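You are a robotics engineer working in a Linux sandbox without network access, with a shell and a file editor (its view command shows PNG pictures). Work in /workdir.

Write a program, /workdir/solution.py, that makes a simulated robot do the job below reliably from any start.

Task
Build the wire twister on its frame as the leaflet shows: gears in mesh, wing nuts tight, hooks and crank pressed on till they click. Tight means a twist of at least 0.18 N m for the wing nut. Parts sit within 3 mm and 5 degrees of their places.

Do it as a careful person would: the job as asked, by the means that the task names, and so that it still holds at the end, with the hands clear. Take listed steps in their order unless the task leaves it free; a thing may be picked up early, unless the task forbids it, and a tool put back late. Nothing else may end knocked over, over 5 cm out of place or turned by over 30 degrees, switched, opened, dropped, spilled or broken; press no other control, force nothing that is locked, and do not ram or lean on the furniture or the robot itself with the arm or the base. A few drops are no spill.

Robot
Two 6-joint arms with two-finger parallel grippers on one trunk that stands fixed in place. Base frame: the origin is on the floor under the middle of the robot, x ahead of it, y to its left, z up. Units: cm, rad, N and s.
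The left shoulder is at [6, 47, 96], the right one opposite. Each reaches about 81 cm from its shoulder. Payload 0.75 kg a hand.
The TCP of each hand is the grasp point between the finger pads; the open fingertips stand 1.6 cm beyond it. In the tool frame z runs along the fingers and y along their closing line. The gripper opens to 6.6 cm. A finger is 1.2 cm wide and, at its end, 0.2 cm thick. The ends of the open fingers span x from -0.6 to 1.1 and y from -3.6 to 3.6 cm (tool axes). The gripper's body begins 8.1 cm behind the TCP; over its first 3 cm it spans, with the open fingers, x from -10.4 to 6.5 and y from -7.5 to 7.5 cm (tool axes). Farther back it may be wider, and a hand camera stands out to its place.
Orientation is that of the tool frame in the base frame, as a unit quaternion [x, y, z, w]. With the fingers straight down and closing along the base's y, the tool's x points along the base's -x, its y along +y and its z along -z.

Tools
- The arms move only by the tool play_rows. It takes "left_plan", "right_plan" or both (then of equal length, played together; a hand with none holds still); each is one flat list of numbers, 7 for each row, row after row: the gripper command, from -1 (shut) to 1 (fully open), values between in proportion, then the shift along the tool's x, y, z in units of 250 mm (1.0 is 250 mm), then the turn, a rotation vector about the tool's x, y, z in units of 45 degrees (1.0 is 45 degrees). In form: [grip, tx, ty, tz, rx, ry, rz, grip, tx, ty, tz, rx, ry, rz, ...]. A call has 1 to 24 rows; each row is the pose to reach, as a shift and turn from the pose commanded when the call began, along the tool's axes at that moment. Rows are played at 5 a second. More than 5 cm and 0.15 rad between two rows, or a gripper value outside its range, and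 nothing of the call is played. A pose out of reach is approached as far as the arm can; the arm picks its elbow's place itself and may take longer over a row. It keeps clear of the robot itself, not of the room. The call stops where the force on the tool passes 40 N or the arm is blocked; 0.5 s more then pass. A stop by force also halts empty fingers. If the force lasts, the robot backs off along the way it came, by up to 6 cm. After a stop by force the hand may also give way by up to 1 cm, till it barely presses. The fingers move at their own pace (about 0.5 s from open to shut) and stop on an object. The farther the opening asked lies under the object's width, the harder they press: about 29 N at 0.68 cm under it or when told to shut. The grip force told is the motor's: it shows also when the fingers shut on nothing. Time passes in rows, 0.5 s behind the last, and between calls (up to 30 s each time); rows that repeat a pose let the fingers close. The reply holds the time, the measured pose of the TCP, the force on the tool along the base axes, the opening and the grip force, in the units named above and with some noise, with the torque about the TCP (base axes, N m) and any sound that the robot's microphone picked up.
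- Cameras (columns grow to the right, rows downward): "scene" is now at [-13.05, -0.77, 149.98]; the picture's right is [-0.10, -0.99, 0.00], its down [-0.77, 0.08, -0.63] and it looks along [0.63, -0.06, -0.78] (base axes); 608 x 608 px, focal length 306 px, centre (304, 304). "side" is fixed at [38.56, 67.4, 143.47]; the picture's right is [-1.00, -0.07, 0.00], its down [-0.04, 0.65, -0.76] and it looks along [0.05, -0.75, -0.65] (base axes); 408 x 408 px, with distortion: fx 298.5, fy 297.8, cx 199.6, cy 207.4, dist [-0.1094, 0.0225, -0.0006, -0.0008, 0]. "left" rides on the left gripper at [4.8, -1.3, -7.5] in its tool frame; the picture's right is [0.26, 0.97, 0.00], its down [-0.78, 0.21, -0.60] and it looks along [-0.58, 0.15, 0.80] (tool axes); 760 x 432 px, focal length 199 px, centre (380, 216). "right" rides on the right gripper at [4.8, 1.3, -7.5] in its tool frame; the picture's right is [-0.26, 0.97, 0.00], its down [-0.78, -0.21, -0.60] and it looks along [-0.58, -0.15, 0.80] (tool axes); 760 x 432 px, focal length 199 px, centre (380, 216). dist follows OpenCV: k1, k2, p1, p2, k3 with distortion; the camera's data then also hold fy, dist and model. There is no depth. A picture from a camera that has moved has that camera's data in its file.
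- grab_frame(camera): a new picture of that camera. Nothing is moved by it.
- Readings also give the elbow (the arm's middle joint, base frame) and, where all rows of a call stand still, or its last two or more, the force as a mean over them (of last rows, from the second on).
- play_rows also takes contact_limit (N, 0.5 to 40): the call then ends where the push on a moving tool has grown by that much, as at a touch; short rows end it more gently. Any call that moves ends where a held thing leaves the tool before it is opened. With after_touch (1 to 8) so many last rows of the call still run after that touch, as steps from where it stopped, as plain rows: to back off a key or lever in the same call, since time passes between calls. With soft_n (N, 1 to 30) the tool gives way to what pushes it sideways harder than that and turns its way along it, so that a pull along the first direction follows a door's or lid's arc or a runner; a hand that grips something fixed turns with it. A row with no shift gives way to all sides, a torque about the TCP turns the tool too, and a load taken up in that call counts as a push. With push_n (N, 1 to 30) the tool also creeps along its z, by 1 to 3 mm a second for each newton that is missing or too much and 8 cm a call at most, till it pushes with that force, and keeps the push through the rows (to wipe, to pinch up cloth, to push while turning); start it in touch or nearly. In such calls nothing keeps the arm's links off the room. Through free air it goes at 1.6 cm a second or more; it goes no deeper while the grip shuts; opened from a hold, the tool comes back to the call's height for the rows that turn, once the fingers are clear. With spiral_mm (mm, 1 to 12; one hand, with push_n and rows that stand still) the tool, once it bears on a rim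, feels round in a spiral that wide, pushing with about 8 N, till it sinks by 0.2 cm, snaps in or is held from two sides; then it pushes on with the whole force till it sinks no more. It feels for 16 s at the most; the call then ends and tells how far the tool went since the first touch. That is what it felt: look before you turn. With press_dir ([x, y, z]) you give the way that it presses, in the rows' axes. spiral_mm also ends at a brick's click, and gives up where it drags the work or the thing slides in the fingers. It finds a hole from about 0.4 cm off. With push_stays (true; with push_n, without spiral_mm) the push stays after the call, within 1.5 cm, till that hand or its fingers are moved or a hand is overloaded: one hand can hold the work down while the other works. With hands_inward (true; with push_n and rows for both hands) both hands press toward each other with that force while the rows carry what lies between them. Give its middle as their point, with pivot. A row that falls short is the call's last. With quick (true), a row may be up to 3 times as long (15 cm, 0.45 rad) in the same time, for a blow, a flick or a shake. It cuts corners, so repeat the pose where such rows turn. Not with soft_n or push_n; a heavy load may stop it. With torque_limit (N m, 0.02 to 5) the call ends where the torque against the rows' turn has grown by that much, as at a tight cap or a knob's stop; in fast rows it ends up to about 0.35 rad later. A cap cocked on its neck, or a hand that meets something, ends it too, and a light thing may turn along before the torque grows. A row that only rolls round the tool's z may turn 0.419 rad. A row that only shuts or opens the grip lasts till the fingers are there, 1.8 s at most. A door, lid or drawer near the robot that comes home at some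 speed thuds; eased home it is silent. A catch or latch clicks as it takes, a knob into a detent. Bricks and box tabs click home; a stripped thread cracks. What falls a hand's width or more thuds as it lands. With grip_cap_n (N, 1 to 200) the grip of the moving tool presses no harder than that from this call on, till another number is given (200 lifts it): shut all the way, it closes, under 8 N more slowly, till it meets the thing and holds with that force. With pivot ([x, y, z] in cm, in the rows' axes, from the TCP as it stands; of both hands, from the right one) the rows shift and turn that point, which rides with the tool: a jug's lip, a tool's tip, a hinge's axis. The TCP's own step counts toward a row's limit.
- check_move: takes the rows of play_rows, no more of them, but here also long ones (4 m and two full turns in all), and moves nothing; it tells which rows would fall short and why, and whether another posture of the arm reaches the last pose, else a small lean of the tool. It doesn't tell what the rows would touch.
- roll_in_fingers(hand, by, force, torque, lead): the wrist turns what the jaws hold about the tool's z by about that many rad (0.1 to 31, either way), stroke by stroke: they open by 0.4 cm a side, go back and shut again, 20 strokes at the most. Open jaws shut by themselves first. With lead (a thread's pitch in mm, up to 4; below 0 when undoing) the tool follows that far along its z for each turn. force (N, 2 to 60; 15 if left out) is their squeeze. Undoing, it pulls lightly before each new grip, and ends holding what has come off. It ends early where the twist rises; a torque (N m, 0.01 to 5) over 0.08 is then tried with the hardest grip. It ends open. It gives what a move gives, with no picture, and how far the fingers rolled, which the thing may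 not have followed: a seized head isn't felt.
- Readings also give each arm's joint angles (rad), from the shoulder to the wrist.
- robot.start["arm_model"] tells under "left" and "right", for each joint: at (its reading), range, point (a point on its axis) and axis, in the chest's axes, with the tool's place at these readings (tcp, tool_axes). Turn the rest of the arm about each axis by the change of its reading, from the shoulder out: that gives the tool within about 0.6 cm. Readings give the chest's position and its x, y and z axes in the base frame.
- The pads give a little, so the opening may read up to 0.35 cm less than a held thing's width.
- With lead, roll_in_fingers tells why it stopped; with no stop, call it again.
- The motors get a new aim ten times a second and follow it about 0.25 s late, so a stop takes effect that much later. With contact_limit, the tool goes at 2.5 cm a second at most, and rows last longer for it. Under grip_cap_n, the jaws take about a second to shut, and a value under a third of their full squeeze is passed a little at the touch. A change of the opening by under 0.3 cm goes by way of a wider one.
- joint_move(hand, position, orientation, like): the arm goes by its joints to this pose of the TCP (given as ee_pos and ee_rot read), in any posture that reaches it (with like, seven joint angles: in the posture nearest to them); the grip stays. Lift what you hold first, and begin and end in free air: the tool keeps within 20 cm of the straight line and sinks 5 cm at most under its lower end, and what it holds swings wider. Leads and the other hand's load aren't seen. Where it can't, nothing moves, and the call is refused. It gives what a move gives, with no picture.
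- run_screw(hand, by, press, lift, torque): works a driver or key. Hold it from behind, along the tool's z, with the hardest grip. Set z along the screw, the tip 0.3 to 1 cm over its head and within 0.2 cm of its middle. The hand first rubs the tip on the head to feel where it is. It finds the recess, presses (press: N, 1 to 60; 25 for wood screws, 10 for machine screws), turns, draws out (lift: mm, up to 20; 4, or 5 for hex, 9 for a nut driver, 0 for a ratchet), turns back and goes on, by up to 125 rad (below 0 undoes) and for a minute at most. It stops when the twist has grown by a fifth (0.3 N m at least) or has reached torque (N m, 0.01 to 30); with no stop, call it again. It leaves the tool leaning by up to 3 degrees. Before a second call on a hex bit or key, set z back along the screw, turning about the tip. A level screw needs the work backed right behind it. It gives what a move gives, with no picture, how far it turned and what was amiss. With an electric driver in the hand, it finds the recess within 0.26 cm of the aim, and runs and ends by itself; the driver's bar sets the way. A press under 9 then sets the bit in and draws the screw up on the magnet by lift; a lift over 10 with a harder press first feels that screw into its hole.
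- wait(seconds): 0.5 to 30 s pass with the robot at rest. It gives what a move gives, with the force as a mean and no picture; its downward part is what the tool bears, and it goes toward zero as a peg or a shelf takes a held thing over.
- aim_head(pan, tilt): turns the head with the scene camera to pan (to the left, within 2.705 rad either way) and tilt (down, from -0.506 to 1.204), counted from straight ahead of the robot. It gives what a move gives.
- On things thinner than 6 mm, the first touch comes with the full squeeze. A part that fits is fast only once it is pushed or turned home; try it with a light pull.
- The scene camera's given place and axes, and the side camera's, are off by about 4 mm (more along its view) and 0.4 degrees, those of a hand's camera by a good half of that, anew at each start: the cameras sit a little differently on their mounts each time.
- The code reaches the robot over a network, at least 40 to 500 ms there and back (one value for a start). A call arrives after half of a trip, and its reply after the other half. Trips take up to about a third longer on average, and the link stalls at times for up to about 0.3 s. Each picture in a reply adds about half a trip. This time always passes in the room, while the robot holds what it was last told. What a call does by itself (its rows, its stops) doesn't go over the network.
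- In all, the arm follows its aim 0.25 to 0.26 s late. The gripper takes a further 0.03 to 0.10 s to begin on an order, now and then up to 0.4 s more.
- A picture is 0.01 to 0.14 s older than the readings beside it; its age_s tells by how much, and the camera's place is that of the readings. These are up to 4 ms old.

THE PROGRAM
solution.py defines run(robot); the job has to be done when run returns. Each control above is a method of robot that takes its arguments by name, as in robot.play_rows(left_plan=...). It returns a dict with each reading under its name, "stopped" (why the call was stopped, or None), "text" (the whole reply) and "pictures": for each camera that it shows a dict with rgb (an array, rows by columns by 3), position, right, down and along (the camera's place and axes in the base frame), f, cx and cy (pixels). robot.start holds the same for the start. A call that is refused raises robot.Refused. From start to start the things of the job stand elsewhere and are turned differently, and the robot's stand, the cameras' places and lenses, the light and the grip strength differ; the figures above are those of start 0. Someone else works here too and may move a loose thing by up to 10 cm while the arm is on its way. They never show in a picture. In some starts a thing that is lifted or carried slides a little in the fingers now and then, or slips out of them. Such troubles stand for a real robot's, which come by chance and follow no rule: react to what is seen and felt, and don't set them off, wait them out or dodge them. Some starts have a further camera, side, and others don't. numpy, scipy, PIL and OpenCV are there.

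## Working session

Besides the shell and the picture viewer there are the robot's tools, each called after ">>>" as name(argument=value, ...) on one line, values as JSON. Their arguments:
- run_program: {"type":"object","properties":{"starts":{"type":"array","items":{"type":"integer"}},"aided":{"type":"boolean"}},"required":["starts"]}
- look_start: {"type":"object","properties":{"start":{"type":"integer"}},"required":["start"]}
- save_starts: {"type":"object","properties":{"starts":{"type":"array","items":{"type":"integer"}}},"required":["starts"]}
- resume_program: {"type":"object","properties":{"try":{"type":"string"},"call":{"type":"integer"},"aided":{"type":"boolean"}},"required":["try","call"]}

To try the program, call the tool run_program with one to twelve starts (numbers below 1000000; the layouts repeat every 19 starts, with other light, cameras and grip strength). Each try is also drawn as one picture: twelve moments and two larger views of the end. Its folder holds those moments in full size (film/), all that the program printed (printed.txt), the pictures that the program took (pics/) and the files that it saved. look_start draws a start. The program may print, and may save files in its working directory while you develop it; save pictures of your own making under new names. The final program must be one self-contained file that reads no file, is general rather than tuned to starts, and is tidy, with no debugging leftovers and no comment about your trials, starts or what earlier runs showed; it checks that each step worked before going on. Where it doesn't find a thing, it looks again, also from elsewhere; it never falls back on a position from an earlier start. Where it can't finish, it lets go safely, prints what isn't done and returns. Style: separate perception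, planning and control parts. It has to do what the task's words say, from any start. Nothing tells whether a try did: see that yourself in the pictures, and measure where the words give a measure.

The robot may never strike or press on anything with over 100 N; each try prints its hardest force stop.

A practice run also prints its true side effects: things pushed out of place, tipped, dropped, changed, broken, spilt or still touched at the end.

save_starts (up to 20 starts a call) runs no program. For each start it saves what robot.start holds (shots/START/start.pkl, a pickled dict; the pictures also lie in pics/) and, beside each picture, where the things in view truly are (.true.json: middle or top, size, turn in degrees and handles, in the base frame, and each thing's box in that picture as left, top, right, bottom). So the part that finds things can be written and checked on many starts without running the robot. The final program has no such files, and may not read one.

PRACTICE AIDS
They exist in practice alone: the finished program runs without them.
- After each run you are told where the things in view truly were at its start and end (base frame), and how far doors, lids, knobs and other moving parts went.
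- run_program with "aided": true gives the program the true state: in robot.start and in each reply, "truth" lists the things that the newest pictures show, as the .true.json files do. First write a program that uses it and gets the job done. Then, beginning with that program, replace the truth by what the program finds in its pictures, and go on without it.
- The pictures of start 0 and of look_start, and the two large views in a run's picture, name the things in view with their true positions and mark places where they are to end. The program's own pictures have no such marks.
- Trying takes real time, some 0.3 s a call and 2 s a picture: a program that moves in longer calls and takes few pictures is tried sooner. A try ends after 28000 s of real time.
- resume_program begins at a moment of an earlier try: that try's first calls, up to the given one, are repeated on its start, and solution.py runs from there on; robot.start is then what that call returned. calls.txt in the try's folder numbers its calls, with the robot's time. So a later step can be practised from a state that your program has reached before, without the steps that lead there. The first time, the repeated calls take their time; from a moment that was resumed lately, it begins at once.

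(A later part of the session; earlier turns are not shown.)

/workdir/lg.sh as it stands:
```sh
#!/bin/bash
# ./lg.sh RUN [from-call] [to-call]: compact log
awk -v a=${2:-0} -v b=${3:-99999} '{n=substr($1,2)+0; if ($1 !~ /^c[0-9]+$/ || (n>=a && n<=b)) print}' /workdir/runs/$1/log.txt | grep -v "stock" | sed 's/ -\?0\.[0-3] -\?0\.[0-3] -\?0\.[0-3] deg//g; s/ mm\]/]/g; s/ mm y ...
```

```bash
cd /workdir; ./lg.sh 029_start0 | sed 's/the commanded pose is now the measured one//' | grep -v "stroke [1235679] "
```

```text
c384 ((wing nut [ 41.83 -22.27]) (wing nut [ 45.8 -18.88]) (hook [ 47.35 -40.5 ]) (hook [ 54.38 -44.21]) (hook [ 66.76 -44.11]) (crank [ 50.69 -30.37]))
c384 shift 0
c386 PLAN wing nut right [ 3. 9.84 57.86] .34
c390 look 1.00 [.2 .4 0 mm .0 .0 1.4 deg] #1 T(3.5 -.7 .6)
c392 hover (.96 1.08) [.1 .0 -.9] [ 41.85 -22.23 73.85] #2 T(3.5 -.7 1.5)
c395 closed [.7 .8 .5] 3.50 [1.2 -.3 .5] [ .25 -.06 2.2 ]
c398 held 3.50 (.66 .67 .67) [ .03 . -. ] [ .02 . -. ] [-.1 -.1 0] #3 T(3.3 -.5 1.5)
c398 frame .53 [.0 -.4 .0] #4
c402 on stud [-.2 -.1 -5.9]
c403 swung [-.1 .4 -5.7 mm .0 .1 -.5 deg]
c407 frame .62 [.1 -.3 0] #5
c407 placed .72 [-.1 .2 0 mm 0 .0 .6 deg] #6 T(3.4 .0 .8)
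c407 fork tilt .00
c413 stroke 0 -60.41 114.20 [-.5 .2 .0] nut [51.8, -11.7] 151.0 z80.3 cover [56.5, -5.1] -90.0 z78.8
c438 stroke 4 -114.00 114.19 [-.3 .3 2.1] nut [51.8, -11.7] 150.0 z80.0 cover [56.5, -5.1] -90.0 z78.8
c464 stroke 8 -114.00 114.20 [-2.4 1.5 -.7] nut [51.8, -11.7] 155.0 z79.8 cover [56.5, -5.1] -90.0 z78.8
c478 stroke 10 -114.00 113.93 [-1.3 .7 -.8 mm -.1 .5 .0 deg] 
c486 stroke 11 -114.00 113.61 [-1.0 .1 .0] 
c491 TEXT play_rows stopped in row 19 (right hand): the torque grew by the amount asked; 
c492 stroke 12 -114.00 -43.12 [.4 .9 .5 mm .3 -.4 0 deg] nut [51.8, -11.7] -50.0 z79.6 cover [56.5, -5.1] -90.0 z78.8
c499 limit .20 True -17.45 [-5.4 -1.1 -12.8 mm -.7 1.2 0 deg] 2.36 .02 nut [51.8, -11.7] -50.0 z79.6 cover [56.5, -5.1] -90.0 z78.8
c506 limit .25 True 8.47 [-6.9 3.7 -7.3 mm -.5 1.1 .0 deg] 2.35 .01 nut [51.8, -11.7] -50.0 z79.6 cover [56.5, -5.1] -90.0 z78.8
c513 limit .30 True 34.05 [-5.2 1.3 -12.9 mm -.8 1.4 .0 deg] 2.38 .00 nut [51.8, -11.7] -50.0 z79.6 cover [56.5, -5.1] -90.0 z78.8
c520 limit .35 True 59.52 [-3.0 -.5 -12.0 mm -.8 1.4 .0 deg] 2.34 .01 nut [51.8, -11.7] -50.0 z79.6 cover [56.5, -5.1] -90.0 z78.8
c527 limit .40 True 84.90 [-3.6 -.3 -12.1 mm -.8 1.2 .0 deg] 2.39 -.04 nut [51.8, -11.7] -50.0 z79.6 cover [56.5, -5.1] -90.0 z78.8
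c534 limit .50 True 109.87 [-2.6 -4.5 -14.4 mm -.8 1.6 .0 deg] 2.39 -.01 nut [51.8, -11.7] -50.0 z79.6 cover [56.5, -5.1] -90.0 z78.8
c541 limit .70 True 134.86 [-1.8 -3.1 -13.6 mm -1.0 1.5 .0 deg] 2.39 .00 nut [51.8, -11.7] -50.0 z79.6 cover [56.5, -5.1] -90.0 z78.8
c543 CHECKPOINT 15
c543 shift 14
c545 PLAN cover left [ 39. -55.22 -55.22] 1.25
c547 look .99 [.0 -.1 0] #7 T(3.5 -15.6 .6 mm yaw -90 tilt 0)
c549 hover (.94 1.08) [-.1 .4 0] [56.14 -3.5 78.73] #8 T(3.6 -16.0 .7 mm yaw -90 tilt 0)
c552 closed [.7 -.2 .5] 2.46 [.4 -.4 .4] [1.28 . 2.61]
c553 drawn [15.4 18.8 -.8 mm .6 -.2 1.6 deg] [ 15.5 -22.17 -7.24] 2.41
c554 drawn [17.8 22.2 -1.2 mm .7 .2 2.0 deg] [ 12.21 -20.43 -7.91] 2.39
c555 drawn [19.7 26.3 -1.2 mm .7 .4 2.6 deg] [ 9.29 -18.99 -7.65] 2.39
c556 drawn [24.4 30.1 -1.6 mm .4 .1 3.1 deg] [ 5.88 -17.59 -8.24] 2.39
c557 drawn [27.6 34.4 -1.9 mm .3 -.1 3.8 deg] [ -1.35 -14.06 -6.26] 2.39
c558 drawn [30.3 39.1 -1.7 mm .5 -.4 4.1 deg] [-15.28 -5.75 1.37] 2.39
c559 drawn [30.4 39.6 -1.6 mm .5 -.1 4.2 deg] [-16.71 -4.8 3.88] 2.39
c560 drawn [30.3 39.7 -1.6 mm .6 -.4 4.4 deg] [-15.51 -4.6 4.64] 2.39
c561 drawn [29.9 36.7 -1.7 mm .4 -.2 4.1 deg] [-17.11 -4.28 1.94] 2.39
c562 drawn [30.5 39.3 -1.9 mm .3 -.3 4.7 deg] [-19.59 -2.47 4.7 ] 2.39
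c567 frame .48 [1.7 -3.3 0 mm 0 .0 3.6 deg] #9
c573 relay at [30. -9. 73.94] (.10 .26 .05 .12 .29 .12 .09 .24)
c573 PLAN wing nut right [ . -1.27 83.2 ] .06
c575 look .99 [.2 0 0 mm .0 .0 -.6 deg] #10 T(3.8 -.2 .6 mm yaw -1 tilt 0)
c577 hover (.97 1.09) [.0 .1 -.5 mm .0 .0 .4 deg] [ 45.82 -18.87 73.89] #11 T(3.8 -.3 1.1 mm yaw -1 tilt 0)
c582 closed [.3 .2 .3] 3.49 [.4 .4 .2] [.28 .04 2.2 ]
c586 held 3.49 (.61 .61 .61) [ .01 .02 -. ] [ .01 .02 -. ] [-.1 0 .0] #12 T(4.0 0 -.4 mm yaw -1 tilt 1)
c592 PLAN wing nut left [ 18. -96.8 -14.38] .59
c594 look .99 [.1 -.5 0 mm 0 .0 .4 deg] #13 T(2.9 -.5 .6 mm yaw -1 tilt 0)
c596 hover (.99 .93) [.0 -.1 -.4] [30.01 -9.06 73.91] #14 T(2.9 -.4 .9)
c600 closed [.6 1.2 -.4] 3.48 [.3 .9 -.2] [.75 .01 2.29]
c603 held 3.48 (.35 .62 .62) [ .09 -.01 -.02] [ .09 -. -.01] [-.5 .1 0] #15 T(3.4 -.8 .4)
c603 frame .59 [.0 .5 .0] #16 T(2.7 -14.9 -25.4 mm yaw -90 tilt 0)
c607 on stud [-.8 -.3 -7.1]
c608 swung [-.2 0 -7.0]
c612 frame .43 [.1 .0 .0] #17
c612 placed 1.02 [.3 .0 .0] #18 T(3.4 -.3 .8)
c612 fork tilt 15.00
c618 stroke 0 -59.74 113.87 [-.6 -.6 1.3] nut [58.0, 11.7] -104.0 z80.3 cover [53.2, 5.1] -91.0 z78.8
c645 stroke 4 -114.00 114.11 [.2 .3 -.6] nut [58.0, 11.7] -102.0 z80.0 cover [53.2, 5.1] -91.0 z78.8
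c672 stroke 8 -114.00 114.03 [-.3 -.1 -.2 mm 0 .4 -.1 deg] nut [58.0, 11.7] -104.0 z79.8 cover [53.2, 5.1] -91.0 z78.8
c687 stroke 10 -114.00 114.01 [.1 -.1 -.8] 
c694 stroke 11 -114.00 113.78 [-.2 .3 -.5] 
c700 TEXT play_rows stopped in row 19 (left hand): the torque grew by the amount asked; 
c701 stroke 12 -114.00 -44.58 [-.8 -.1 1.2] nut [58.0, 11.7] 58.0 z79.6 cover [53.2, 5.1] -92.0 z78.8
c702 TEXT play_rows stopped in row 4 (left hand): the held thing left the tool; 
c708 limit .20 True -18.75 [.5 6.8 -7.7 mm .7 .5 .1 deg] 2.38 -.01 nut [58.4, 11.5] 53.0 z79.6 cover [53.4, 5.1] -93.0 z78.8
c715 limit .25 True 7.13 [1.2 6.9 -4.6 mm .7 .3 .1 deg] 2.37 -.02 nut [58.5, 11.5] 53.0 z79.6 cover [53.5, 5.1] -93.0 z78.8
c722 limit .30 True 32.88 [-2.1 3.6 -14.8 mm .8 1.0 .0 deg] 2.38 .00 nut [58.5, 11.5] 53.0 z79.6 cover [53.5, 5.1] -93.0 z78.8
c726 PLAN cover right [39. 48.9 50.06] 1.21
c728 look 1.09 [3.6 -.2 .1 mm .0 0 -1.7 deg] #19 T(3.0 -15.7 .5 mm yaw -90 tilt 0)
c730 hover (1.08 1.02) [0 -.1 .1] [53.2 6.67 78.76] #20 T(3.0 -15.7 .4 mm yaw -90 tilt 0)
c735 closed [.8 -.3 1.5] 2.43 [.3 0 1.2] [ 1.26 -.01 2.52]
c736 drawn [23.0 -23.6 -.3 mm -.7 -.2 -2.5 deg] [10.51 23.31 -8.06] 2.43
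c737 drawn [26.2 -24.7 -.6 mm -.3 .0 -3.2 deg] [11.87 24.02 -7.94] 2.42
c738 drawn [29.4 -29.9 -.7 mm -.3 .0 -3.5 deg] [ 4.31 18.39 -6.58] 2.42
c739 drawn [33.1 -34.4 -.8 mm -.2 -.3 -4.1 deg] [-2.36 13.99 -4.52] 2.42
c740 drawn [34.2 -34.8 -.8 mm -.4 .1 -4.3 deg] [-20.13 -2.54 2.48] 2.42
c741 drawn [34.7 -35.8 -.8 mm .1 -.6 -4.3 deg] [-13.7 3.13 7.59] 2.45
c742 drawn [35.0 -35.5 -.8 mm -.5 -.3 -4.3 deg] [-12.13 4.62 2.85] 2.40
c743 drawn [34.7 -35.9 -.7 mm -.3 -.7 -4.3 deg] [-20.69 -2.68 8.93] 2.40
c744 drawn [34.9 -35.2 -.7 mm -.4 -.4 -4.0 deg] [-22.64 -4.4 5.85] 2.40
c745 drawn [35.0 -35.6 -.7 mm -.1 -.6 -4.1 deg] [-24.25 -6.66 8.35] 2.40
c750 frame .49 [1.5 2.3 .0 mm .0 0 -3.6 deg] #21
c750 CHECKPOINT 16
c750 PLAN hook right [30. 22.72 62.73] 1.00
c753 look 1.03 [-2.2 -2.1 0] #22 T(6.5 .3 .6)
c755 hover (1.07 1.07) [1.9 .7 -1.6] [ 66.73 -44.26 73.78] #23 T(4.7 -.4 2.2)
c762 closed [.9 -.1 .8] 1.79 [.8 -.2 .6] [ .74 -.06 2.17]
c766 held 1.79 (.58 .84 .84) [-.09 -.01 .05] [-.09 . -. ] [.3 .4 .0] #24 T(4.3 .5 .4 mm yaw -0 tilt 1)
c766 frame .49 [.0 0 .0] #25
c771 mouth miss [-.1 .5 2.3]
c772 lowered [1.1 .8 8.7 mm .4 -.3 -.1 deg] [-9.6 -7.31 2.79]
c773 TEXT play_rows heard: snap
c773 pressed 3 [-.6 .2 .0] [-1.58 -1.65 10.11] 1.79
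c774 pressed 6 [1.0 .5 -.4 mm .7 -.2 -.3 deg] [-8.74 -7.46 3.76] 1.79
c775 pressed 10 [.9 1.7 -.4] [-1.88 -.92 2.04] 1.79
c776 pressed 14 [.5 .5 .2 mm .4 -.3 .0 deg] [-.46 -1.07 16.46] 1.79
c777 pressed 18 [1.1 1.7 -.1] [18.8 15.03 8.11] 1.79
c778 pressed 24 [.9 2.0 5.4 mm .8 -.7 -.2 deg] [-3.67 -2.69 21.96] 1.79
c779 pressed 30 [2.0 3.6 5.1 mm 1.0 -.2 -.2 deg] [ 6.97 6.16 13.55] 1.79
c781 TEXT play_rows heard: pop
c782 held 1.79 (-.10 -.10 .28) [-.01 .01 . ] [-.53 .11 .02] [1.2 4.7 2.5] #26 T(2.8 -3.4 3.7 mm yaw -0 tilt 3)
c782 frame .52 [-.1 .0 0] #27
c783 mouth miss [-.5 -.3 -.8]
c784 lowered [1.2 -.9 6.6] [-2.78 -2.13 4.06]
c785 TEXT play_rows heard: snap
c785 pressed 3 [.8 -1.1 2.5] [4.17 3.44 8.1 ] 1.79
c786 pressed 6 [.5 -.4 .6] [19.89 16.95 -4.33] 1.79
c787 pressed 10 [.6 -1.1 2.6] [1.78 2.2 9.16] 1.79
c788 pressed 14 [.8 -.8 2.4] [8.4 8.71 1.53] 1.79
c789 pressed 18 [1.7 .3 .7 mm .6 .0 -.6 deg] [13.83 12.33 3.03] 1.79
c790 pressed 24 [1.3 .4 2.9] [-1.24 .82 15.07] 1.78
c791 pressed 30 [1.8 1.3 2.6 mm .6 -.4 -.5 deg] [ 5.62 6.93 11.53] 1.78
c793 TEXT play_rows heard: pop
c794 held 1.78 (.28 .28 .82) [-.05 .03 .02] [-.18 -.11 -. ] [1.7 .8 .9] #28 T(1.8 -4.2 2.3 mm yaw -0 tilt 4)
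c794 frame .52 [-.7 -.7 0] #29
c799 mouth miss [-.8 -1.0 -2.2]
c800 lowered [.7 -.2 5.4] [-10.36 -7.8 4.27]
c801 TEXT play_rows heard: snap
c801 pressed 3 [-.3 -.4 1.5] [-3.23 -1.45 5.65] 1.78
c802 pressed 6 [.2 .1 .4] [ 3.28 2.99 -5.3 ] 1.78
c803 pressed 10 [-.2 .1 1.4] [9.46 8.62 1.56] 1.78
c804 pressed 14 [0 .6 .9] [14.54 12.61 2.56] 1.78
c805 pressed 18 [.2 .5 1.7 mm .4 -.1 -.1 deg] [10.58 7.94 11.06] 1.78
c806 pressed 24 [.7 1.2 1.5] [5.87 6.47 9.6 ] 1.78
c807 pressed 30 [-.1 .8 2.1 mm .5 -.4 -.4 deg] [-7.82 -5.14 28.43] 1.78
c809 TEXT play_rows stopped in row 6 (right hand): the force on the tool passed its limit at 40 N (the readings are from after the stop); 
c809 Traceback (most recent call last):
 File "solution.py", line 1716, in run
 (globals().get("experiment") or _run)(_Counted(robot))
 ~~~~~~~~~~~~~~~~~~~~~~~~~~~~~~~~~~~~~^^^^^^^^^^^^^^^^^
 File "solution.py", line 1744, in experiment
 if index>=15 and index!=17: step(*arguments); _save(job,index)
 ~~~~^^^^^^^^^^^^
 File "solution.py", line 1537, in install
 raise Setback(f"the {slot.name} does not go in")
<run_path>.Setback: the far hook does not go in
```

```bash
cd /workdir && ls && wc -l src/*.py dev.py
```

```text
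build.sh
dev.py
devlib.py
fitlib.py
lg.sh
lib.py
mont.py
off.py
pics
plot.py
prog.py
res.sh
runs
shots
solution.py
src
start0
v
  182 src/a_geometry.py
  134 src/b_shapes.py
  168 src/c_kit.py
  152 src/d_vision.py
  124 src/e_calib.py
  121 src/f_search.py
  188 src/g_planning.py
  181 src/h_control.py
  384 src/i_job.py
   92 dev.py
 1726 total
```

```bash
cd /workdir && cat src/a_geometry.py src/b_shapes.py src/c_kit.py
```

```text
"""Builds the wire twister of the leaflet on its frame.

The program has five parts: geometry (poses, arm kinematics, shapes of the kit), perception,
planning, control and the job itself. Units are cm, rad, N and s. A pose is a 4 x 4 matrix.
"""
import functools
import itertools
from dataclasses import dataclass, field

import cv2
import numpy as np
from scipy.optimize import least_squares
from scipy.spatial.transform import Rotation

# ======================================================================================
# Geometry: poses
# ======================================================================================

DEG = np.pi / 180
UP = np.array([0.0, 0.0, 1.0])


class Setback(Exception):
    """A step did not work out."""


def pose(position=(0, 0, 0), rotation=None):
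    result = np.eye(4)
    result[:3, 3] = position
    if rotation is not None:
        result[:3, :3] = rotation
    return result


def turn(vector):
    return cv2.Rodrigues(np.array(vector, float))[0]


def turn_vector(rotation):
    return Rotation.from_matrix(rotation[:3, :3]).as_rotvec()


def about_z(angle):
    c, s = np.cos(angle), np.sin(angle)
    return np.array([[c, -s, 0], [s, c, 0], [0, 0, 1]])


def about_y(angle):
    c, s = np.cos(angle), np.sin(angle)
    return np.array([[c, 0, s], [0, 1, 0], [-s, 0, c]])


def inverse(frame):
    return pose(-frame[:3, :3].T @ frame[:3, 3], frame[:3, :3].T)


def apply(frame, points):
    return np.asarray(points, float) @ frame[:3, :3].T + frame[:3, 3]


def shifted(frame, shift):
    return pose(frame[:3, 3] + shift, frame[:3, :3])


def raised(frame, height):
    return shifted(frame, height * UP)


def spun(frame, point, angle):
    """The pose turned about the upright through a point."""
    return pose(point, about_z(angle)) @ shifted(frame, -point)


def nudged(frame, change):
    """The pose shifted by change[:3] and turned about its origin by change[3:], in outer axes."""
    return pose(frame[:3, 3] + change[:3], turn(change[3:6]) @ frame[:3, :3])


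def difference(goal, start):
    """The change that nudges start into goal."""
    return np.r_[goal[:3, 3] - start[:3, 3], turn_vector(goal[:3, :3] @ start[:3, :3].T)]


def yaw_of(frame):
    return np.arctan2(frame[1, 0] - frame[0, 1], frame[0, 0] + frame[1, 1])


def lean_of(frame):
    return np.arccos(np.clip(frame[2, 2], -1, 1))


def spacing(a, b):
    """Level distance between two poses."""
    return np.linalg.norm(a[:2, 3] - b[:2, 3])


def wrap(angle, period=2 * np.pi):
    return (angle + period / 2) % period - period / 2


def unit(vectors):
    return vectors / np.maximum(np.linalg.norm(vectors, axis=-1, keepdims=True), 1e-9)


def ramp(value, low, high):
    return np.clip((value - low) / (high - low), 0, 1)


def ring(radius, height, count, centre=(0, 0)):
    angles = np.arange(count) * 2 * np.pi / count
    return np.c_[centre[0] + radius * np.cos(angles), centre[1] + radius * np.sin(angles),
                 np.full(count, height)]


# ======================================================================================
# Geometry: the arms
# ======================================================================================

SHOULDERS = {"left": np.array([6.0, 47.0, 96.0]), "right": np.array([6.0, -47.0, 96.0])}
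JOINT_SIGNS = {"left": np.array([-1, 1, 1, -1, 1, -1]), "right": np.ones(6)}
UPPER_ARM = np.array([5.95, 0.0, 30.0])
FOREARM = 30.0
HAND_LENGTH = 19.97
FINGERS_DOWN = np.diag([-1.0, 1.0, -1.0])
FULL_OPENING = 6.6


def links(joints):
    """Elbow, wrist and TCP (from the shoulder), the joint axes and the tool's rotation."""
    base = about_z(joints[0])
    forearm = base @ about_y(joints[1] + joints[2])
    rolled = forearm @ about_z(joints[3])
    hand = rolled @ about_y(joints[4])
    elbow = base @ about_y(joints[1]) @ UPPER_ARM
    wrist = elbow + FOREARM * forearm[:, 2]
    points = np.array([elbow, wrist, wrist + HAND_LENGTH * hand[:, 2]])
    axes = np.array([UP, base[:, 1], base[:, 1], forearm[:, 2], rolled[:, 1], hand[:, 2]])
    return points, axes, hand @ about_z(joints[5])


def forward(side, joints):
    points, _, rotation = links(joints)
    return pose(SHOULDERS[side] + points[2], rotation)


def jacobian(joints):
    """Shift and turn of the tool (rows) for a turn of each joint (columns)."""
    (elbow, wrist, tcp), axes, _ = links(joints)
    pivots = np.array([0 * UP, 0 * UP, elbow, wrist, wrist, wrist])
    return np.c_[np.cross(axes, tcp - pivots), axes].T


def solve_joints(side, tool):
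    """Joint angles of the elbow-up posture; out of reach, the elbow is straight."""
    wrist = tool[:3, 3] - HAND_LENGTH * tool[:3, 2] - SHOULDERS[side]
    upper, offset = np.linalg.norm(UPPER_ARM), np.arctan2(UPPER_ARM[0], UPPER_ARM[2])
    bend = np.arccos(np.clip((wrist @ wrist - upper ** 2 - FOREARM ** 2) / (2 * upper * FOREARM), -1, 1))
    base = np.arctan2(wrist[1], wrist[0])
    shoulder = (np.arctan2(np.hypot(*wrist[:2]), wrist[2]) - offset
                - np.arctan2(FOREARM * np.sin(bend), upper + FOREARM * np.cos(bend)))
    rest = (about_z(base) @ about_y(shoulder + bend + offset)).T @ tool[:3, :3]
    return np.array([base, shoulder, bend + offset, np.arctan2(rest[1, 2], rest[0, 2]),
                     np.arccos(np.clip(rest[2, 2], -1, 1)), np.arctan2(rest[2, 1], -rest[2, 0])])


def gravity_levers(joints):
    """For each joint the lever (m) with which the weight beyond it turns it."""
    (elbow, wrist, tcp), axes, _ = links(joints)
    beyond = np.array([0 * UP, (elbow + wrist) / 4 + tcp / 2, 0.4 * wrist + 0.6 * tcp - elbow,
                       tcp - wrist, tcp - wrist, 0 * UP])
    return (axes[:, 1] * beyond[:, 0] - axes[:, 0] * beyond[:, 1]) / 100


def hand_rotation(azimuth, tilt):
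    """Fingers down, closing level, their tips swung out toward the azimuth by the tilt."""
    return about_z(azimuth) @ about_y(-tilt) @ FINGERS_DOWN


def bearing(side, point):
    return np.arctan2(point[1] - SHOULDERS[side][1], point[0] - SHOULDERS[side][0])


# ======================================================================================
# Geometry: shapes, as far as their edges show in a picture
# ======================================================================================

class Lathe:
    """An upright solid of revolution; its profile lists (radius, height) from the bottom up."""

    def __init__(self, profile, centre=(0, 0), rims=None, step=0.22):
        self.radii, self.heights = np.array(profile, float).T
        self.centre, self.step = np.array(centre, float), step
        self.rims = profile if rims is None else rims

    def edges(self):
        return [circle_edge(radius, height, self.centre, self.step) for radius, height in self.rims]

    def silhouette(self, eye):
        away = eye[:2] - self.centre
        distance, azimuth = np.linalg.norm(away), np.arctan2(away[1], away[0])
        found = []
        for r0, r1, z0, z1 in zip(self.radii, self.radii[1:], self.heights, self.heights[1:]):
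            if z1 - z0 < self.step:
                continue
            cosine = (r0 + (r1 - r0) / (z1 - z0) * (eye[2] - z0)) / max(distance, 1e-6)
            if abs(cosine) < 1:
                for angle in azimuth + np.arccos(cosine) * np.array([-1, 1]):
                    out = np.array([np.cos(angle), np.sin(angle)])
                    found.append(line_edge(np.r_[self.centre + r0 * out, z0],
                                           np.r_[self.centre + r1 * out, z1], self.step))
        return found

    def contains(self, points):
        radius = np.interp(points[..., 2], self.heights, self.radii, left=0, right=0)
        between = (points[..., 2] > self.heights[0] + 0.02) & (points[..., 2] < self.heights[-1] - 0.02)
        return between & (np.linalg.norm(points[..., :2] - self.centre, axis=-1) < radius - 0.02)


class Prism:
    """A polygon drawn out between two heights, in axes that may be turned against the shape's."""
    GRID = 0.02

    def __init__(self, polygon, bottom, top, axes=np.eye(3), step=0.22, faces=(0, 1), corners=True):
        self.polygon, self.levels = np.array(polygon, float), (bottom, top)
        self.axes, self.step, self.faces, self.corners = axes, step, faces, corners
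        self.origin = self.polygon.min(0) - 3 * self.GRID
        cells = np.round((self.polygon - self.origin) / self.GRID).astype(np.int32)
        mask = cv2.fillPoly(np.zeros(cells.max(0)[::-1] + 4, np.uint8), [cells], 1)
        self.mask = cv2.erode(mask, np.ones((3, 3))).astype(bool)

    def edges(self):
        found = []
        for a, b in zip(self.polygon, np.roll(self.polygon, -1, 0)):
            found += [line_edge(np.r_[a, self.levels[face]], np.r_[b, self.levels[face]], self.step)
                      for face in self.faces]
            if self.corners:
                found.append(line_edge(np.r_[a, self.levels[0]], np.r_[a, self.levels[1]], self.step))
        return [(points @ self.axes.T, tangents @ self.axes.T) for points, tangents in found]

    def silhouette(self, eye):
        return []

    def contains(self, points):
        local = points @ self.axes
        cells = np.clip(np.round((local[..., :2] - self.origin) / self.GRID).astype(int),
                        0, np.array(self.mask.shape[::-1]) - 1)
        return (self.mask[cells[..., 1], cells[..., 0]]
                & (local[..., 2] > self.levels[0] + 0.02) & (local[..., 2] < self.levels[1] - 0.02))


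class Mounted:
    """A solid set at a place within a greater shape. One that is not drawn only hides others."""

    def __init__(self, solid, place, drawn):
        self.solid, self.place, self.back, self.drawn = solid, place, inverse(place), drawn

    def edges(self):
        return moved_edges(self.solid.edges(), self.place) if self.drawn else []

    def silhouette(self, eye):
        return moved_edges(self.solid.silhouette(apply(self.back, eye)), self.place) if self.drawn else []

    def contains(self, points):
        return self.solid.contains(apply(self.back, points))


def moved_edges(edges, place):
    return [(apply(place, points), tangents @ place[:3, :3].T) for points, tangents in edges]


def circle_edge(radius, height, centre=(0, 0), step=0.22):
    points = ring(radius, height, max(10, int(2 * np.pi * radius / step)), centre)
    return points, unit(np.cross(UP, points - np.r_[centre, height]))


def line_edge(start, end, step=0.22):
    start, end = np.array(start, float), np.array(end, float)
    count = max(1, round(np.linalg.norm(end - start) / step))
    return (start + np.outer((np.arange(count) + 0.5) / count, end - start),
            np.tile(unit(end - start), (count, 1)))


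def rectangle(x0, x1, y0, y1):
    return [(x0, y0), (x1, y0), (x1, y1), (x0, y1)]


class Shape:
    """Solids, further edges on them (marks) and spots of known colour (paint)."""
    SIGHT_STEPS = np.geomspace(0.08, 6, 22)

    def __init__(self, name, solids, marks=(), paint=None, period=0.0, slack=0.65, clarity=0.75):
        self.name, self.solids, self.marks, self.paint = name, solids, list(marks), paint or {}
        self.period = period  # the turn after which it looks the same; 0 for a round thing
        self.slack = slack  # how far from its origin the middle of its colour may seem to be
        self.clarity = clarity  # the share of its edges and colours that a good picture shows
        self.edges = [edge for solid in solids for edge in solid.edges()] + self.marks

    def contains(self, points):
        inside = np.zeros(points.shape[:-1], bool)
        for solid in self.solids:
            inside |= solid.contains(points)
        return inside

    def in_sight(self, points, eye):
        rays = points[:, None] + unit(eye - points)[:, None] * self.SIGHT_STEPS[:, None]
        return ~self.contains(rays).any(1)

    def contour(self, eye):
        """Points and tangents of the edges that are seen from the eye, all in the shape's axes."""
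        edges = self.edges + [edge for solid in self.solids for edge in solid.silhouette(eye)]
        points, tangents = (np.vstack(column) for column in zip(*edges))
        seen = self.in_sight(points, eye)
        seen &= np.abs(np.sum(tangents * unit(eye - points), axis=1)) < 0.97
        return points[seen], tangents[seen]


# ======================================================================================
# Geometry: the kit and the fingers
# ======================================================================================

TABLE_HEIGHT = 74.0
BOARD_HEIGHT = 2.6
BENCH = ((28, 78), (-58, 42))  # the stretch of table, in x and y, on which things are looked for

# The frame's origin is on top of its board, over the middle hole; x points away from the robot.
# A part's origin is the middle of its underside.
HOLES = {"middle": (0, 0), "left": (0, 4.26), "far": (3.689, -2.13), "near": (-3.689, -2.13),
         "crank": (0, -4.86)}
STUDS = {"far": (4.7, 5.12), "near": (-4.7, -8.18)}
STUD_HEIGHT = 3.75
GEAR_MODULE = 0.3
GEAR_PIN = 1.4
WHEEL_TOP = 2.2
COVER_THICKNESS = 0.8


def stud(centre):
    return Lathe([(0.39, 0), (0.39, STUD_HEIGHT - 0.1), (0.29, STUD_HEIGHT)], centre,
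                 rims=[(0.39, 0), (0.29, STUD_HEIGHT)], step=0.3)


def gear_shape(name, teeth, radius, height, colour):
    pitch = GEAR_MODULE * teeth / 2
    tooth = np.array([(pitch - 0.38, -0.21), (pitch, -0.2), (pitch + 0.3, -0.09),
                      (pitch + 0.3, 0.09), (pitch, 0.2), (pitch - 0.38, 0.21)])
    outline = np.vstack([tooth @ about_z(2 * np.pi * k / teeth)[:2, :2].T for k in range(teeth)])
    shaft = Lathe([(radius, WHEEL_TOP), (radius, height - 0.2), (radius - 0.17, height)],
                  rims=[(radius, WHEEL_TOP), (radius - 0.17, height)])
    return Shape(name, [Prism(outline, GEAR_PIN, WHEEL_TOP, corners=False), shaft],
                 paint={colour: ring(pitch - 0.55, WHEEL_TOP, 12), "other": ring(pitch + 1.2, GEAR_PIN, 12)},
                 period=2 * np.pi / teeth, slack=0.4 + 0.25 * pitch, clarity=0.55)


def nut_shape():
    wing = np.array([(0.75, 0.38), (1.8, 0.9), (1.8, 1.9), (1.55, 2.1), (1.1, 2.1), (0.66, 1.15)])
    upright = np.array([[1.0, 0, 0], [0, 0, -1], [0, 1, 0]])
    wings = [Prism(wing * [sign, 1], -0.19, 0.19, upright, corners=False) for sign in (1, -1)]
    return Shape("wing nut", [Lathe([(0.83, 0), (0.67, 1.15)])] + wings, [circle_edge(0.42, 1.15)],
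                 paint={"steel": ring(0.45, 1.15, 8), "table": ring(2.4, 0, 12)}, period=np.pi, slack=0.9, clarity=0.55)


FRAME = Shape("frame",
              [Prism(rectangle(-6.6, 6.6, -10.29, 7.29), -2.0, 0, step=0.6, faces=(1,), corners=False)]
              + [stud(centre) for centre in STUDS.values()],
              [circle_edge(0.72, 0, centre) for centre in HOLES.values()],
              paint={"pale": ring(5.9, 0, 16, (0, -1.5)), "other": ring(12, -BOARD_HEIGHT, 16, (0, -1.5))},
              period=2 * np.pi, slack=3.5, clarity=0.7)
BUSH = Shape("bush", [Lathe([(0.7, 0.9), (0.7, 1.2), (1.0, 1.2), (1.0, 1.8)], rims=[(1.0, 1.2), (1.0, 1.8)])],
             [circle_edge(0.54, 1.8)], paint={"brass": ring(0.7, 1.8, 8), "other": ring(1.9, 0.8, 12)})
LARGE_GEAR = gear_shape("large gear", 18, 0.6, 4.1, "yellow")
CRANK_GEAR = gear_shape("crank gear", 14, 0.7, 4.9, "red")
SMALL_GEAR = gear_shape("small gear", 10, 0.6, 4.9, "white")
SLEEVE = Shape("sleeve", [Lathe([(0.9, 0), (0.9, 2.2)])], [circle_edge(0.54, 2.2)],
               paint={"steel": ring(0.7, 2.2, 8), "table": ring(2.0, 0, 12)})
COVER = Shape("cover", [Lathe([(1.2, 1.0), (1.2, 2.4), (1.1, 2.5)], rims=[(1.2, 1.0), (1.15, 2.47)])],
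              Prism(rectangle(-6.2, 6.2, -9.7, 6.7), 0, COVER_THICKNESS, step=0.7, corners=False).edges()
              + [circle_edge(0.66, COVER_THICKNESS, HOLES[name], 0.4) for name in HOLES if name != "middle"],
              paint={"black": ring(0.6, 2.2, 8), "other": ring(2.6, 0.8, 12)},
              period=2 * np.pi, clarity=0.5)
NUT = nut_shape()
HOOK = Shape("hook", [Lathe([(0.93, 0), (0.93, 1.6), (0.4, 2.1)], rims=[(0.93, 0), (0.93, 1.6)])],
             paint={"blue": ring(0.55, 1.3, 8), "other": ring(2.0, 0, 12)})
CRANK = Shape("crank", [Lathe([(1.08, 0), (1.08, 1.45)]), Prism(rectangle(0.8, 3.0, -0.58, 0.58), 0.1, 0.75),
                        Lathe([(0.66, 1.1), (0.66, 3.5), (0.45, 3.7)], (2.42, 0), rims=[(0.45, 3.7)])],
              paint={"black": ring(0.5, 1.1, 8), "other": ring(2.2, 0, 12), "red": ring(0.3, 3.3, 4, (2.42, 0))},
              period=2 * np.pi, slack=1.4, clarity=0.62)


@dataclass(eq=False)
class Kind:
    """A sort of part, and how it is taken and put in."""
    shape: Shape
    count: int
    rest: float  # height of its underside over the table where it is laid out
    width: float  # between the fingers
    tips: float  # height of the fingertips over its underside when they hold it
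    depth: float  # how far it slides into or onto its place
    pillars: tuple  # upright cylinders (x, y, radius, height) that it fills
    sideways: float = None  # how far the hand's azimuth may be from its own x (None: any way)
    facing: float = 0.0  # the turn from its own x to that azimuth
    swing: float = 0.0  # how far it is turned clockwise at its place

    @property
    def height(self):
        return max(pillar[3] for pillar in self.pillars)


BUSHES = Kind(BUSH, 5, 0.6, 2.0, 1.15, 1.2, ((0, 0, 1.0, 1.8),))
LARGE_GEARS = Kind(LARGE_GEAR, 1, 0.6, 1.2, 2.5, GEAR_PIN, ((0, 0, 3.0, WHEEL_TOP), (0, 0, 0.6, 4.1)))
CRANK_GEARS = Kind(CRANK_GEAR, 1, 0.6, 1.4, 2.9, GEAR_PIN, ((0, 0, 2.4, WHEEL_TOP), (0, 0, 0.7, 4.9)))
SMALL_GEARS = Kind(SMALL_GEAR, 3, 0.6, 1.2, 2.9, GEAR_PIN, ((0, 0, 1.8, WHEEL_TOP), (0, 0, 0.6, 4.9)))
SLEEVES = Kind(SLEEVE, 2, 0, 1.8, 0.9, STUD_HEIGHT, ((0, 0, 0.9, 2.2),))
COVERS = Kind(COVER, 1, 0, 2.4, 1.15, 1.7, ((0, 0, 1.2, 2.5), (0, -1.5, 9.0, COVER_THICKNESS)))
NUTS = Kind(NUT, 2, 0, 3.6, 0.65, 0.75, ((0, 0, 0.85, 1.15), (1.2, 0, 0.6, 2.1), (-1.2, 0, 0.6, 2.1)),
            0.0, np.pi / 2, 50 * DEG)
HOOKS = Kind(HOOK, 3, 0, 1.86, 0.55, 1.0, ((0, 0, 0.93, 2.1), (0, 0, 0.75, 4.1)))
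CRANKS = Kind(CRANK, 1, 0, 2.16, 0.5, 1.0, ((0, 0, 1.08, 1.45), (1.5, 0, 0.65, 0.75), (2.42, 0, 0.7, 3.7)), 15 * DEG)
KINDS = (BUSHES, LARGE_GEARS, CRANK_GEARS, SMALL_GEARS, SLEEVES, COVERS, NUTS, HOOKS, CRANKS)


@dataclass(eq=False)
class Slot:
    """A place on the frame, and the kind of part that belongs there."""
    name: str
    kind: Kind
    spot: tuple
    height: float


COVER_TOP = 2.2 + COVER_THICKNESS
SLOTS = ([Slot(f"{name} bush", BUSHES, HOLES[name], -1.2) for name in ("crank", "far", "middle", "near", "left")]
         + [Slot("large gear", LARGE_GEARS, HOLES["middle"], -0.8)]
         + [Slot(f"{name} gear", SMALL_GEARS, HOLES[name], -0.8) for name in ("left", "far", "near")]
         + [Slot("crank gear", CRANK_GEARS, HOLES["crank"], -0.8)]
         + [Slot(f"{name} sleeve", SLEEVES, spot, 0) for name, spot in STUDS.items()]
         + [Slot("cover", COVERS, HOLES["middle"], 2.2)]
         + [Slot(f"{name} wing nut", NUTS, STUDS[name], COVER_TOP) for name in ("near", "far")]
         + [Slot(f"{name} hook", HOOKS, HOLES[name], COVER_TOP + 0.1) for name in ("left", "far", "near")]
         + [Slot("crank", CRANKS, HOLES["crank"], COVER_TOP + 0.1)])


@dataclass(eq=False)
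class Part:
    kind: Kind
    place: np.ndarray
    score: float = 1.0


def assembly_shape(parts):
    """The frame with these parts on it, whose places are in its axes. Teeth, wings and sleeves have play."""
    solids, marks = list(FRAME.solids), list(FRAME.marks)
    for part in parts:
        solids += [Mounted(solid, part.place, isinstance(solid, Lathe) and part.kind is not SLEEVES)
                   for solid in part.kind.shape.solids]
        marks += moved_edges(part.kind.shape.marks, part.place) if part.kind in (BUSHES, COVERS) else []
    return Shape("frame", solids, marks, FRAME.paint, FRAME.period, FRAME.slack, FRAME.clarity)


# One finger in the tool's axes, with y counted outward from its pad; the tips are off the TCP in x.
FINGER_TIP = np.array([(-0.15, 0, 1.57), (0.8, 0, 1.57), (-0.15, 0.27, 1.57), (0.8, 0.27, 1.57)])
FINGER_HULLS = [
    np.vstack([FINGER_TIP, [(-2.6, 0.65, -5.2), (-2.6, 2.6, -5.2), (1.87, 0.55, -3.6), (1.87, 2.5, -3.6),
                            (1.6, 0.65, -5.4), (1.6, 2.8, -5.4)]]),
    np.array([(x, y, z) for x, z in ((1.8, -3.5), (2.35, -3.85), (2.62, -4.4), (2.55, -5.0), (1.7, -5.6))
              for y in (0.68, 3.0)]),
    np.array([(x, y, z) for x in (-2.7, 1.9) for y in (0.75, 3.1) for z in (-5.2, -7.2)])]
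FINGER_EDGES = [((-0.15, 0, 1.57), (-1.23, 0.29, -1.43)), ((-0.15, 0, 1.57), (0.8, 0, 1.57)),
                ((0.8, 0.27, 1.57), (1.42, 1.54, -1.43))]
FINGER_RAIL = np.array([(x, y, z) for x in (-3, -9) for y in (-12, 12) for z in (-5.6, -7.3)])


def on_fingers(points, opening):
    """Points of the one finger, set on the two fingers of a gripper that is so far open."""
    return [(np.array(points) + [0, opening / 2, 0]) * [1, sign, 1] for sign in (1, -1)]


def hand_hulls(opening):
    return [hull for piece in FINGER_HULLS for hull in on_fingers(piece, opening)] + [FINGER_RAIL]


def finger_shape(opening):
    return Shape("fingers", [], [line_edge(*ends, 0.15) for edge in FINGER_EDGES for ends in on_fingers(edge, opening)])
```

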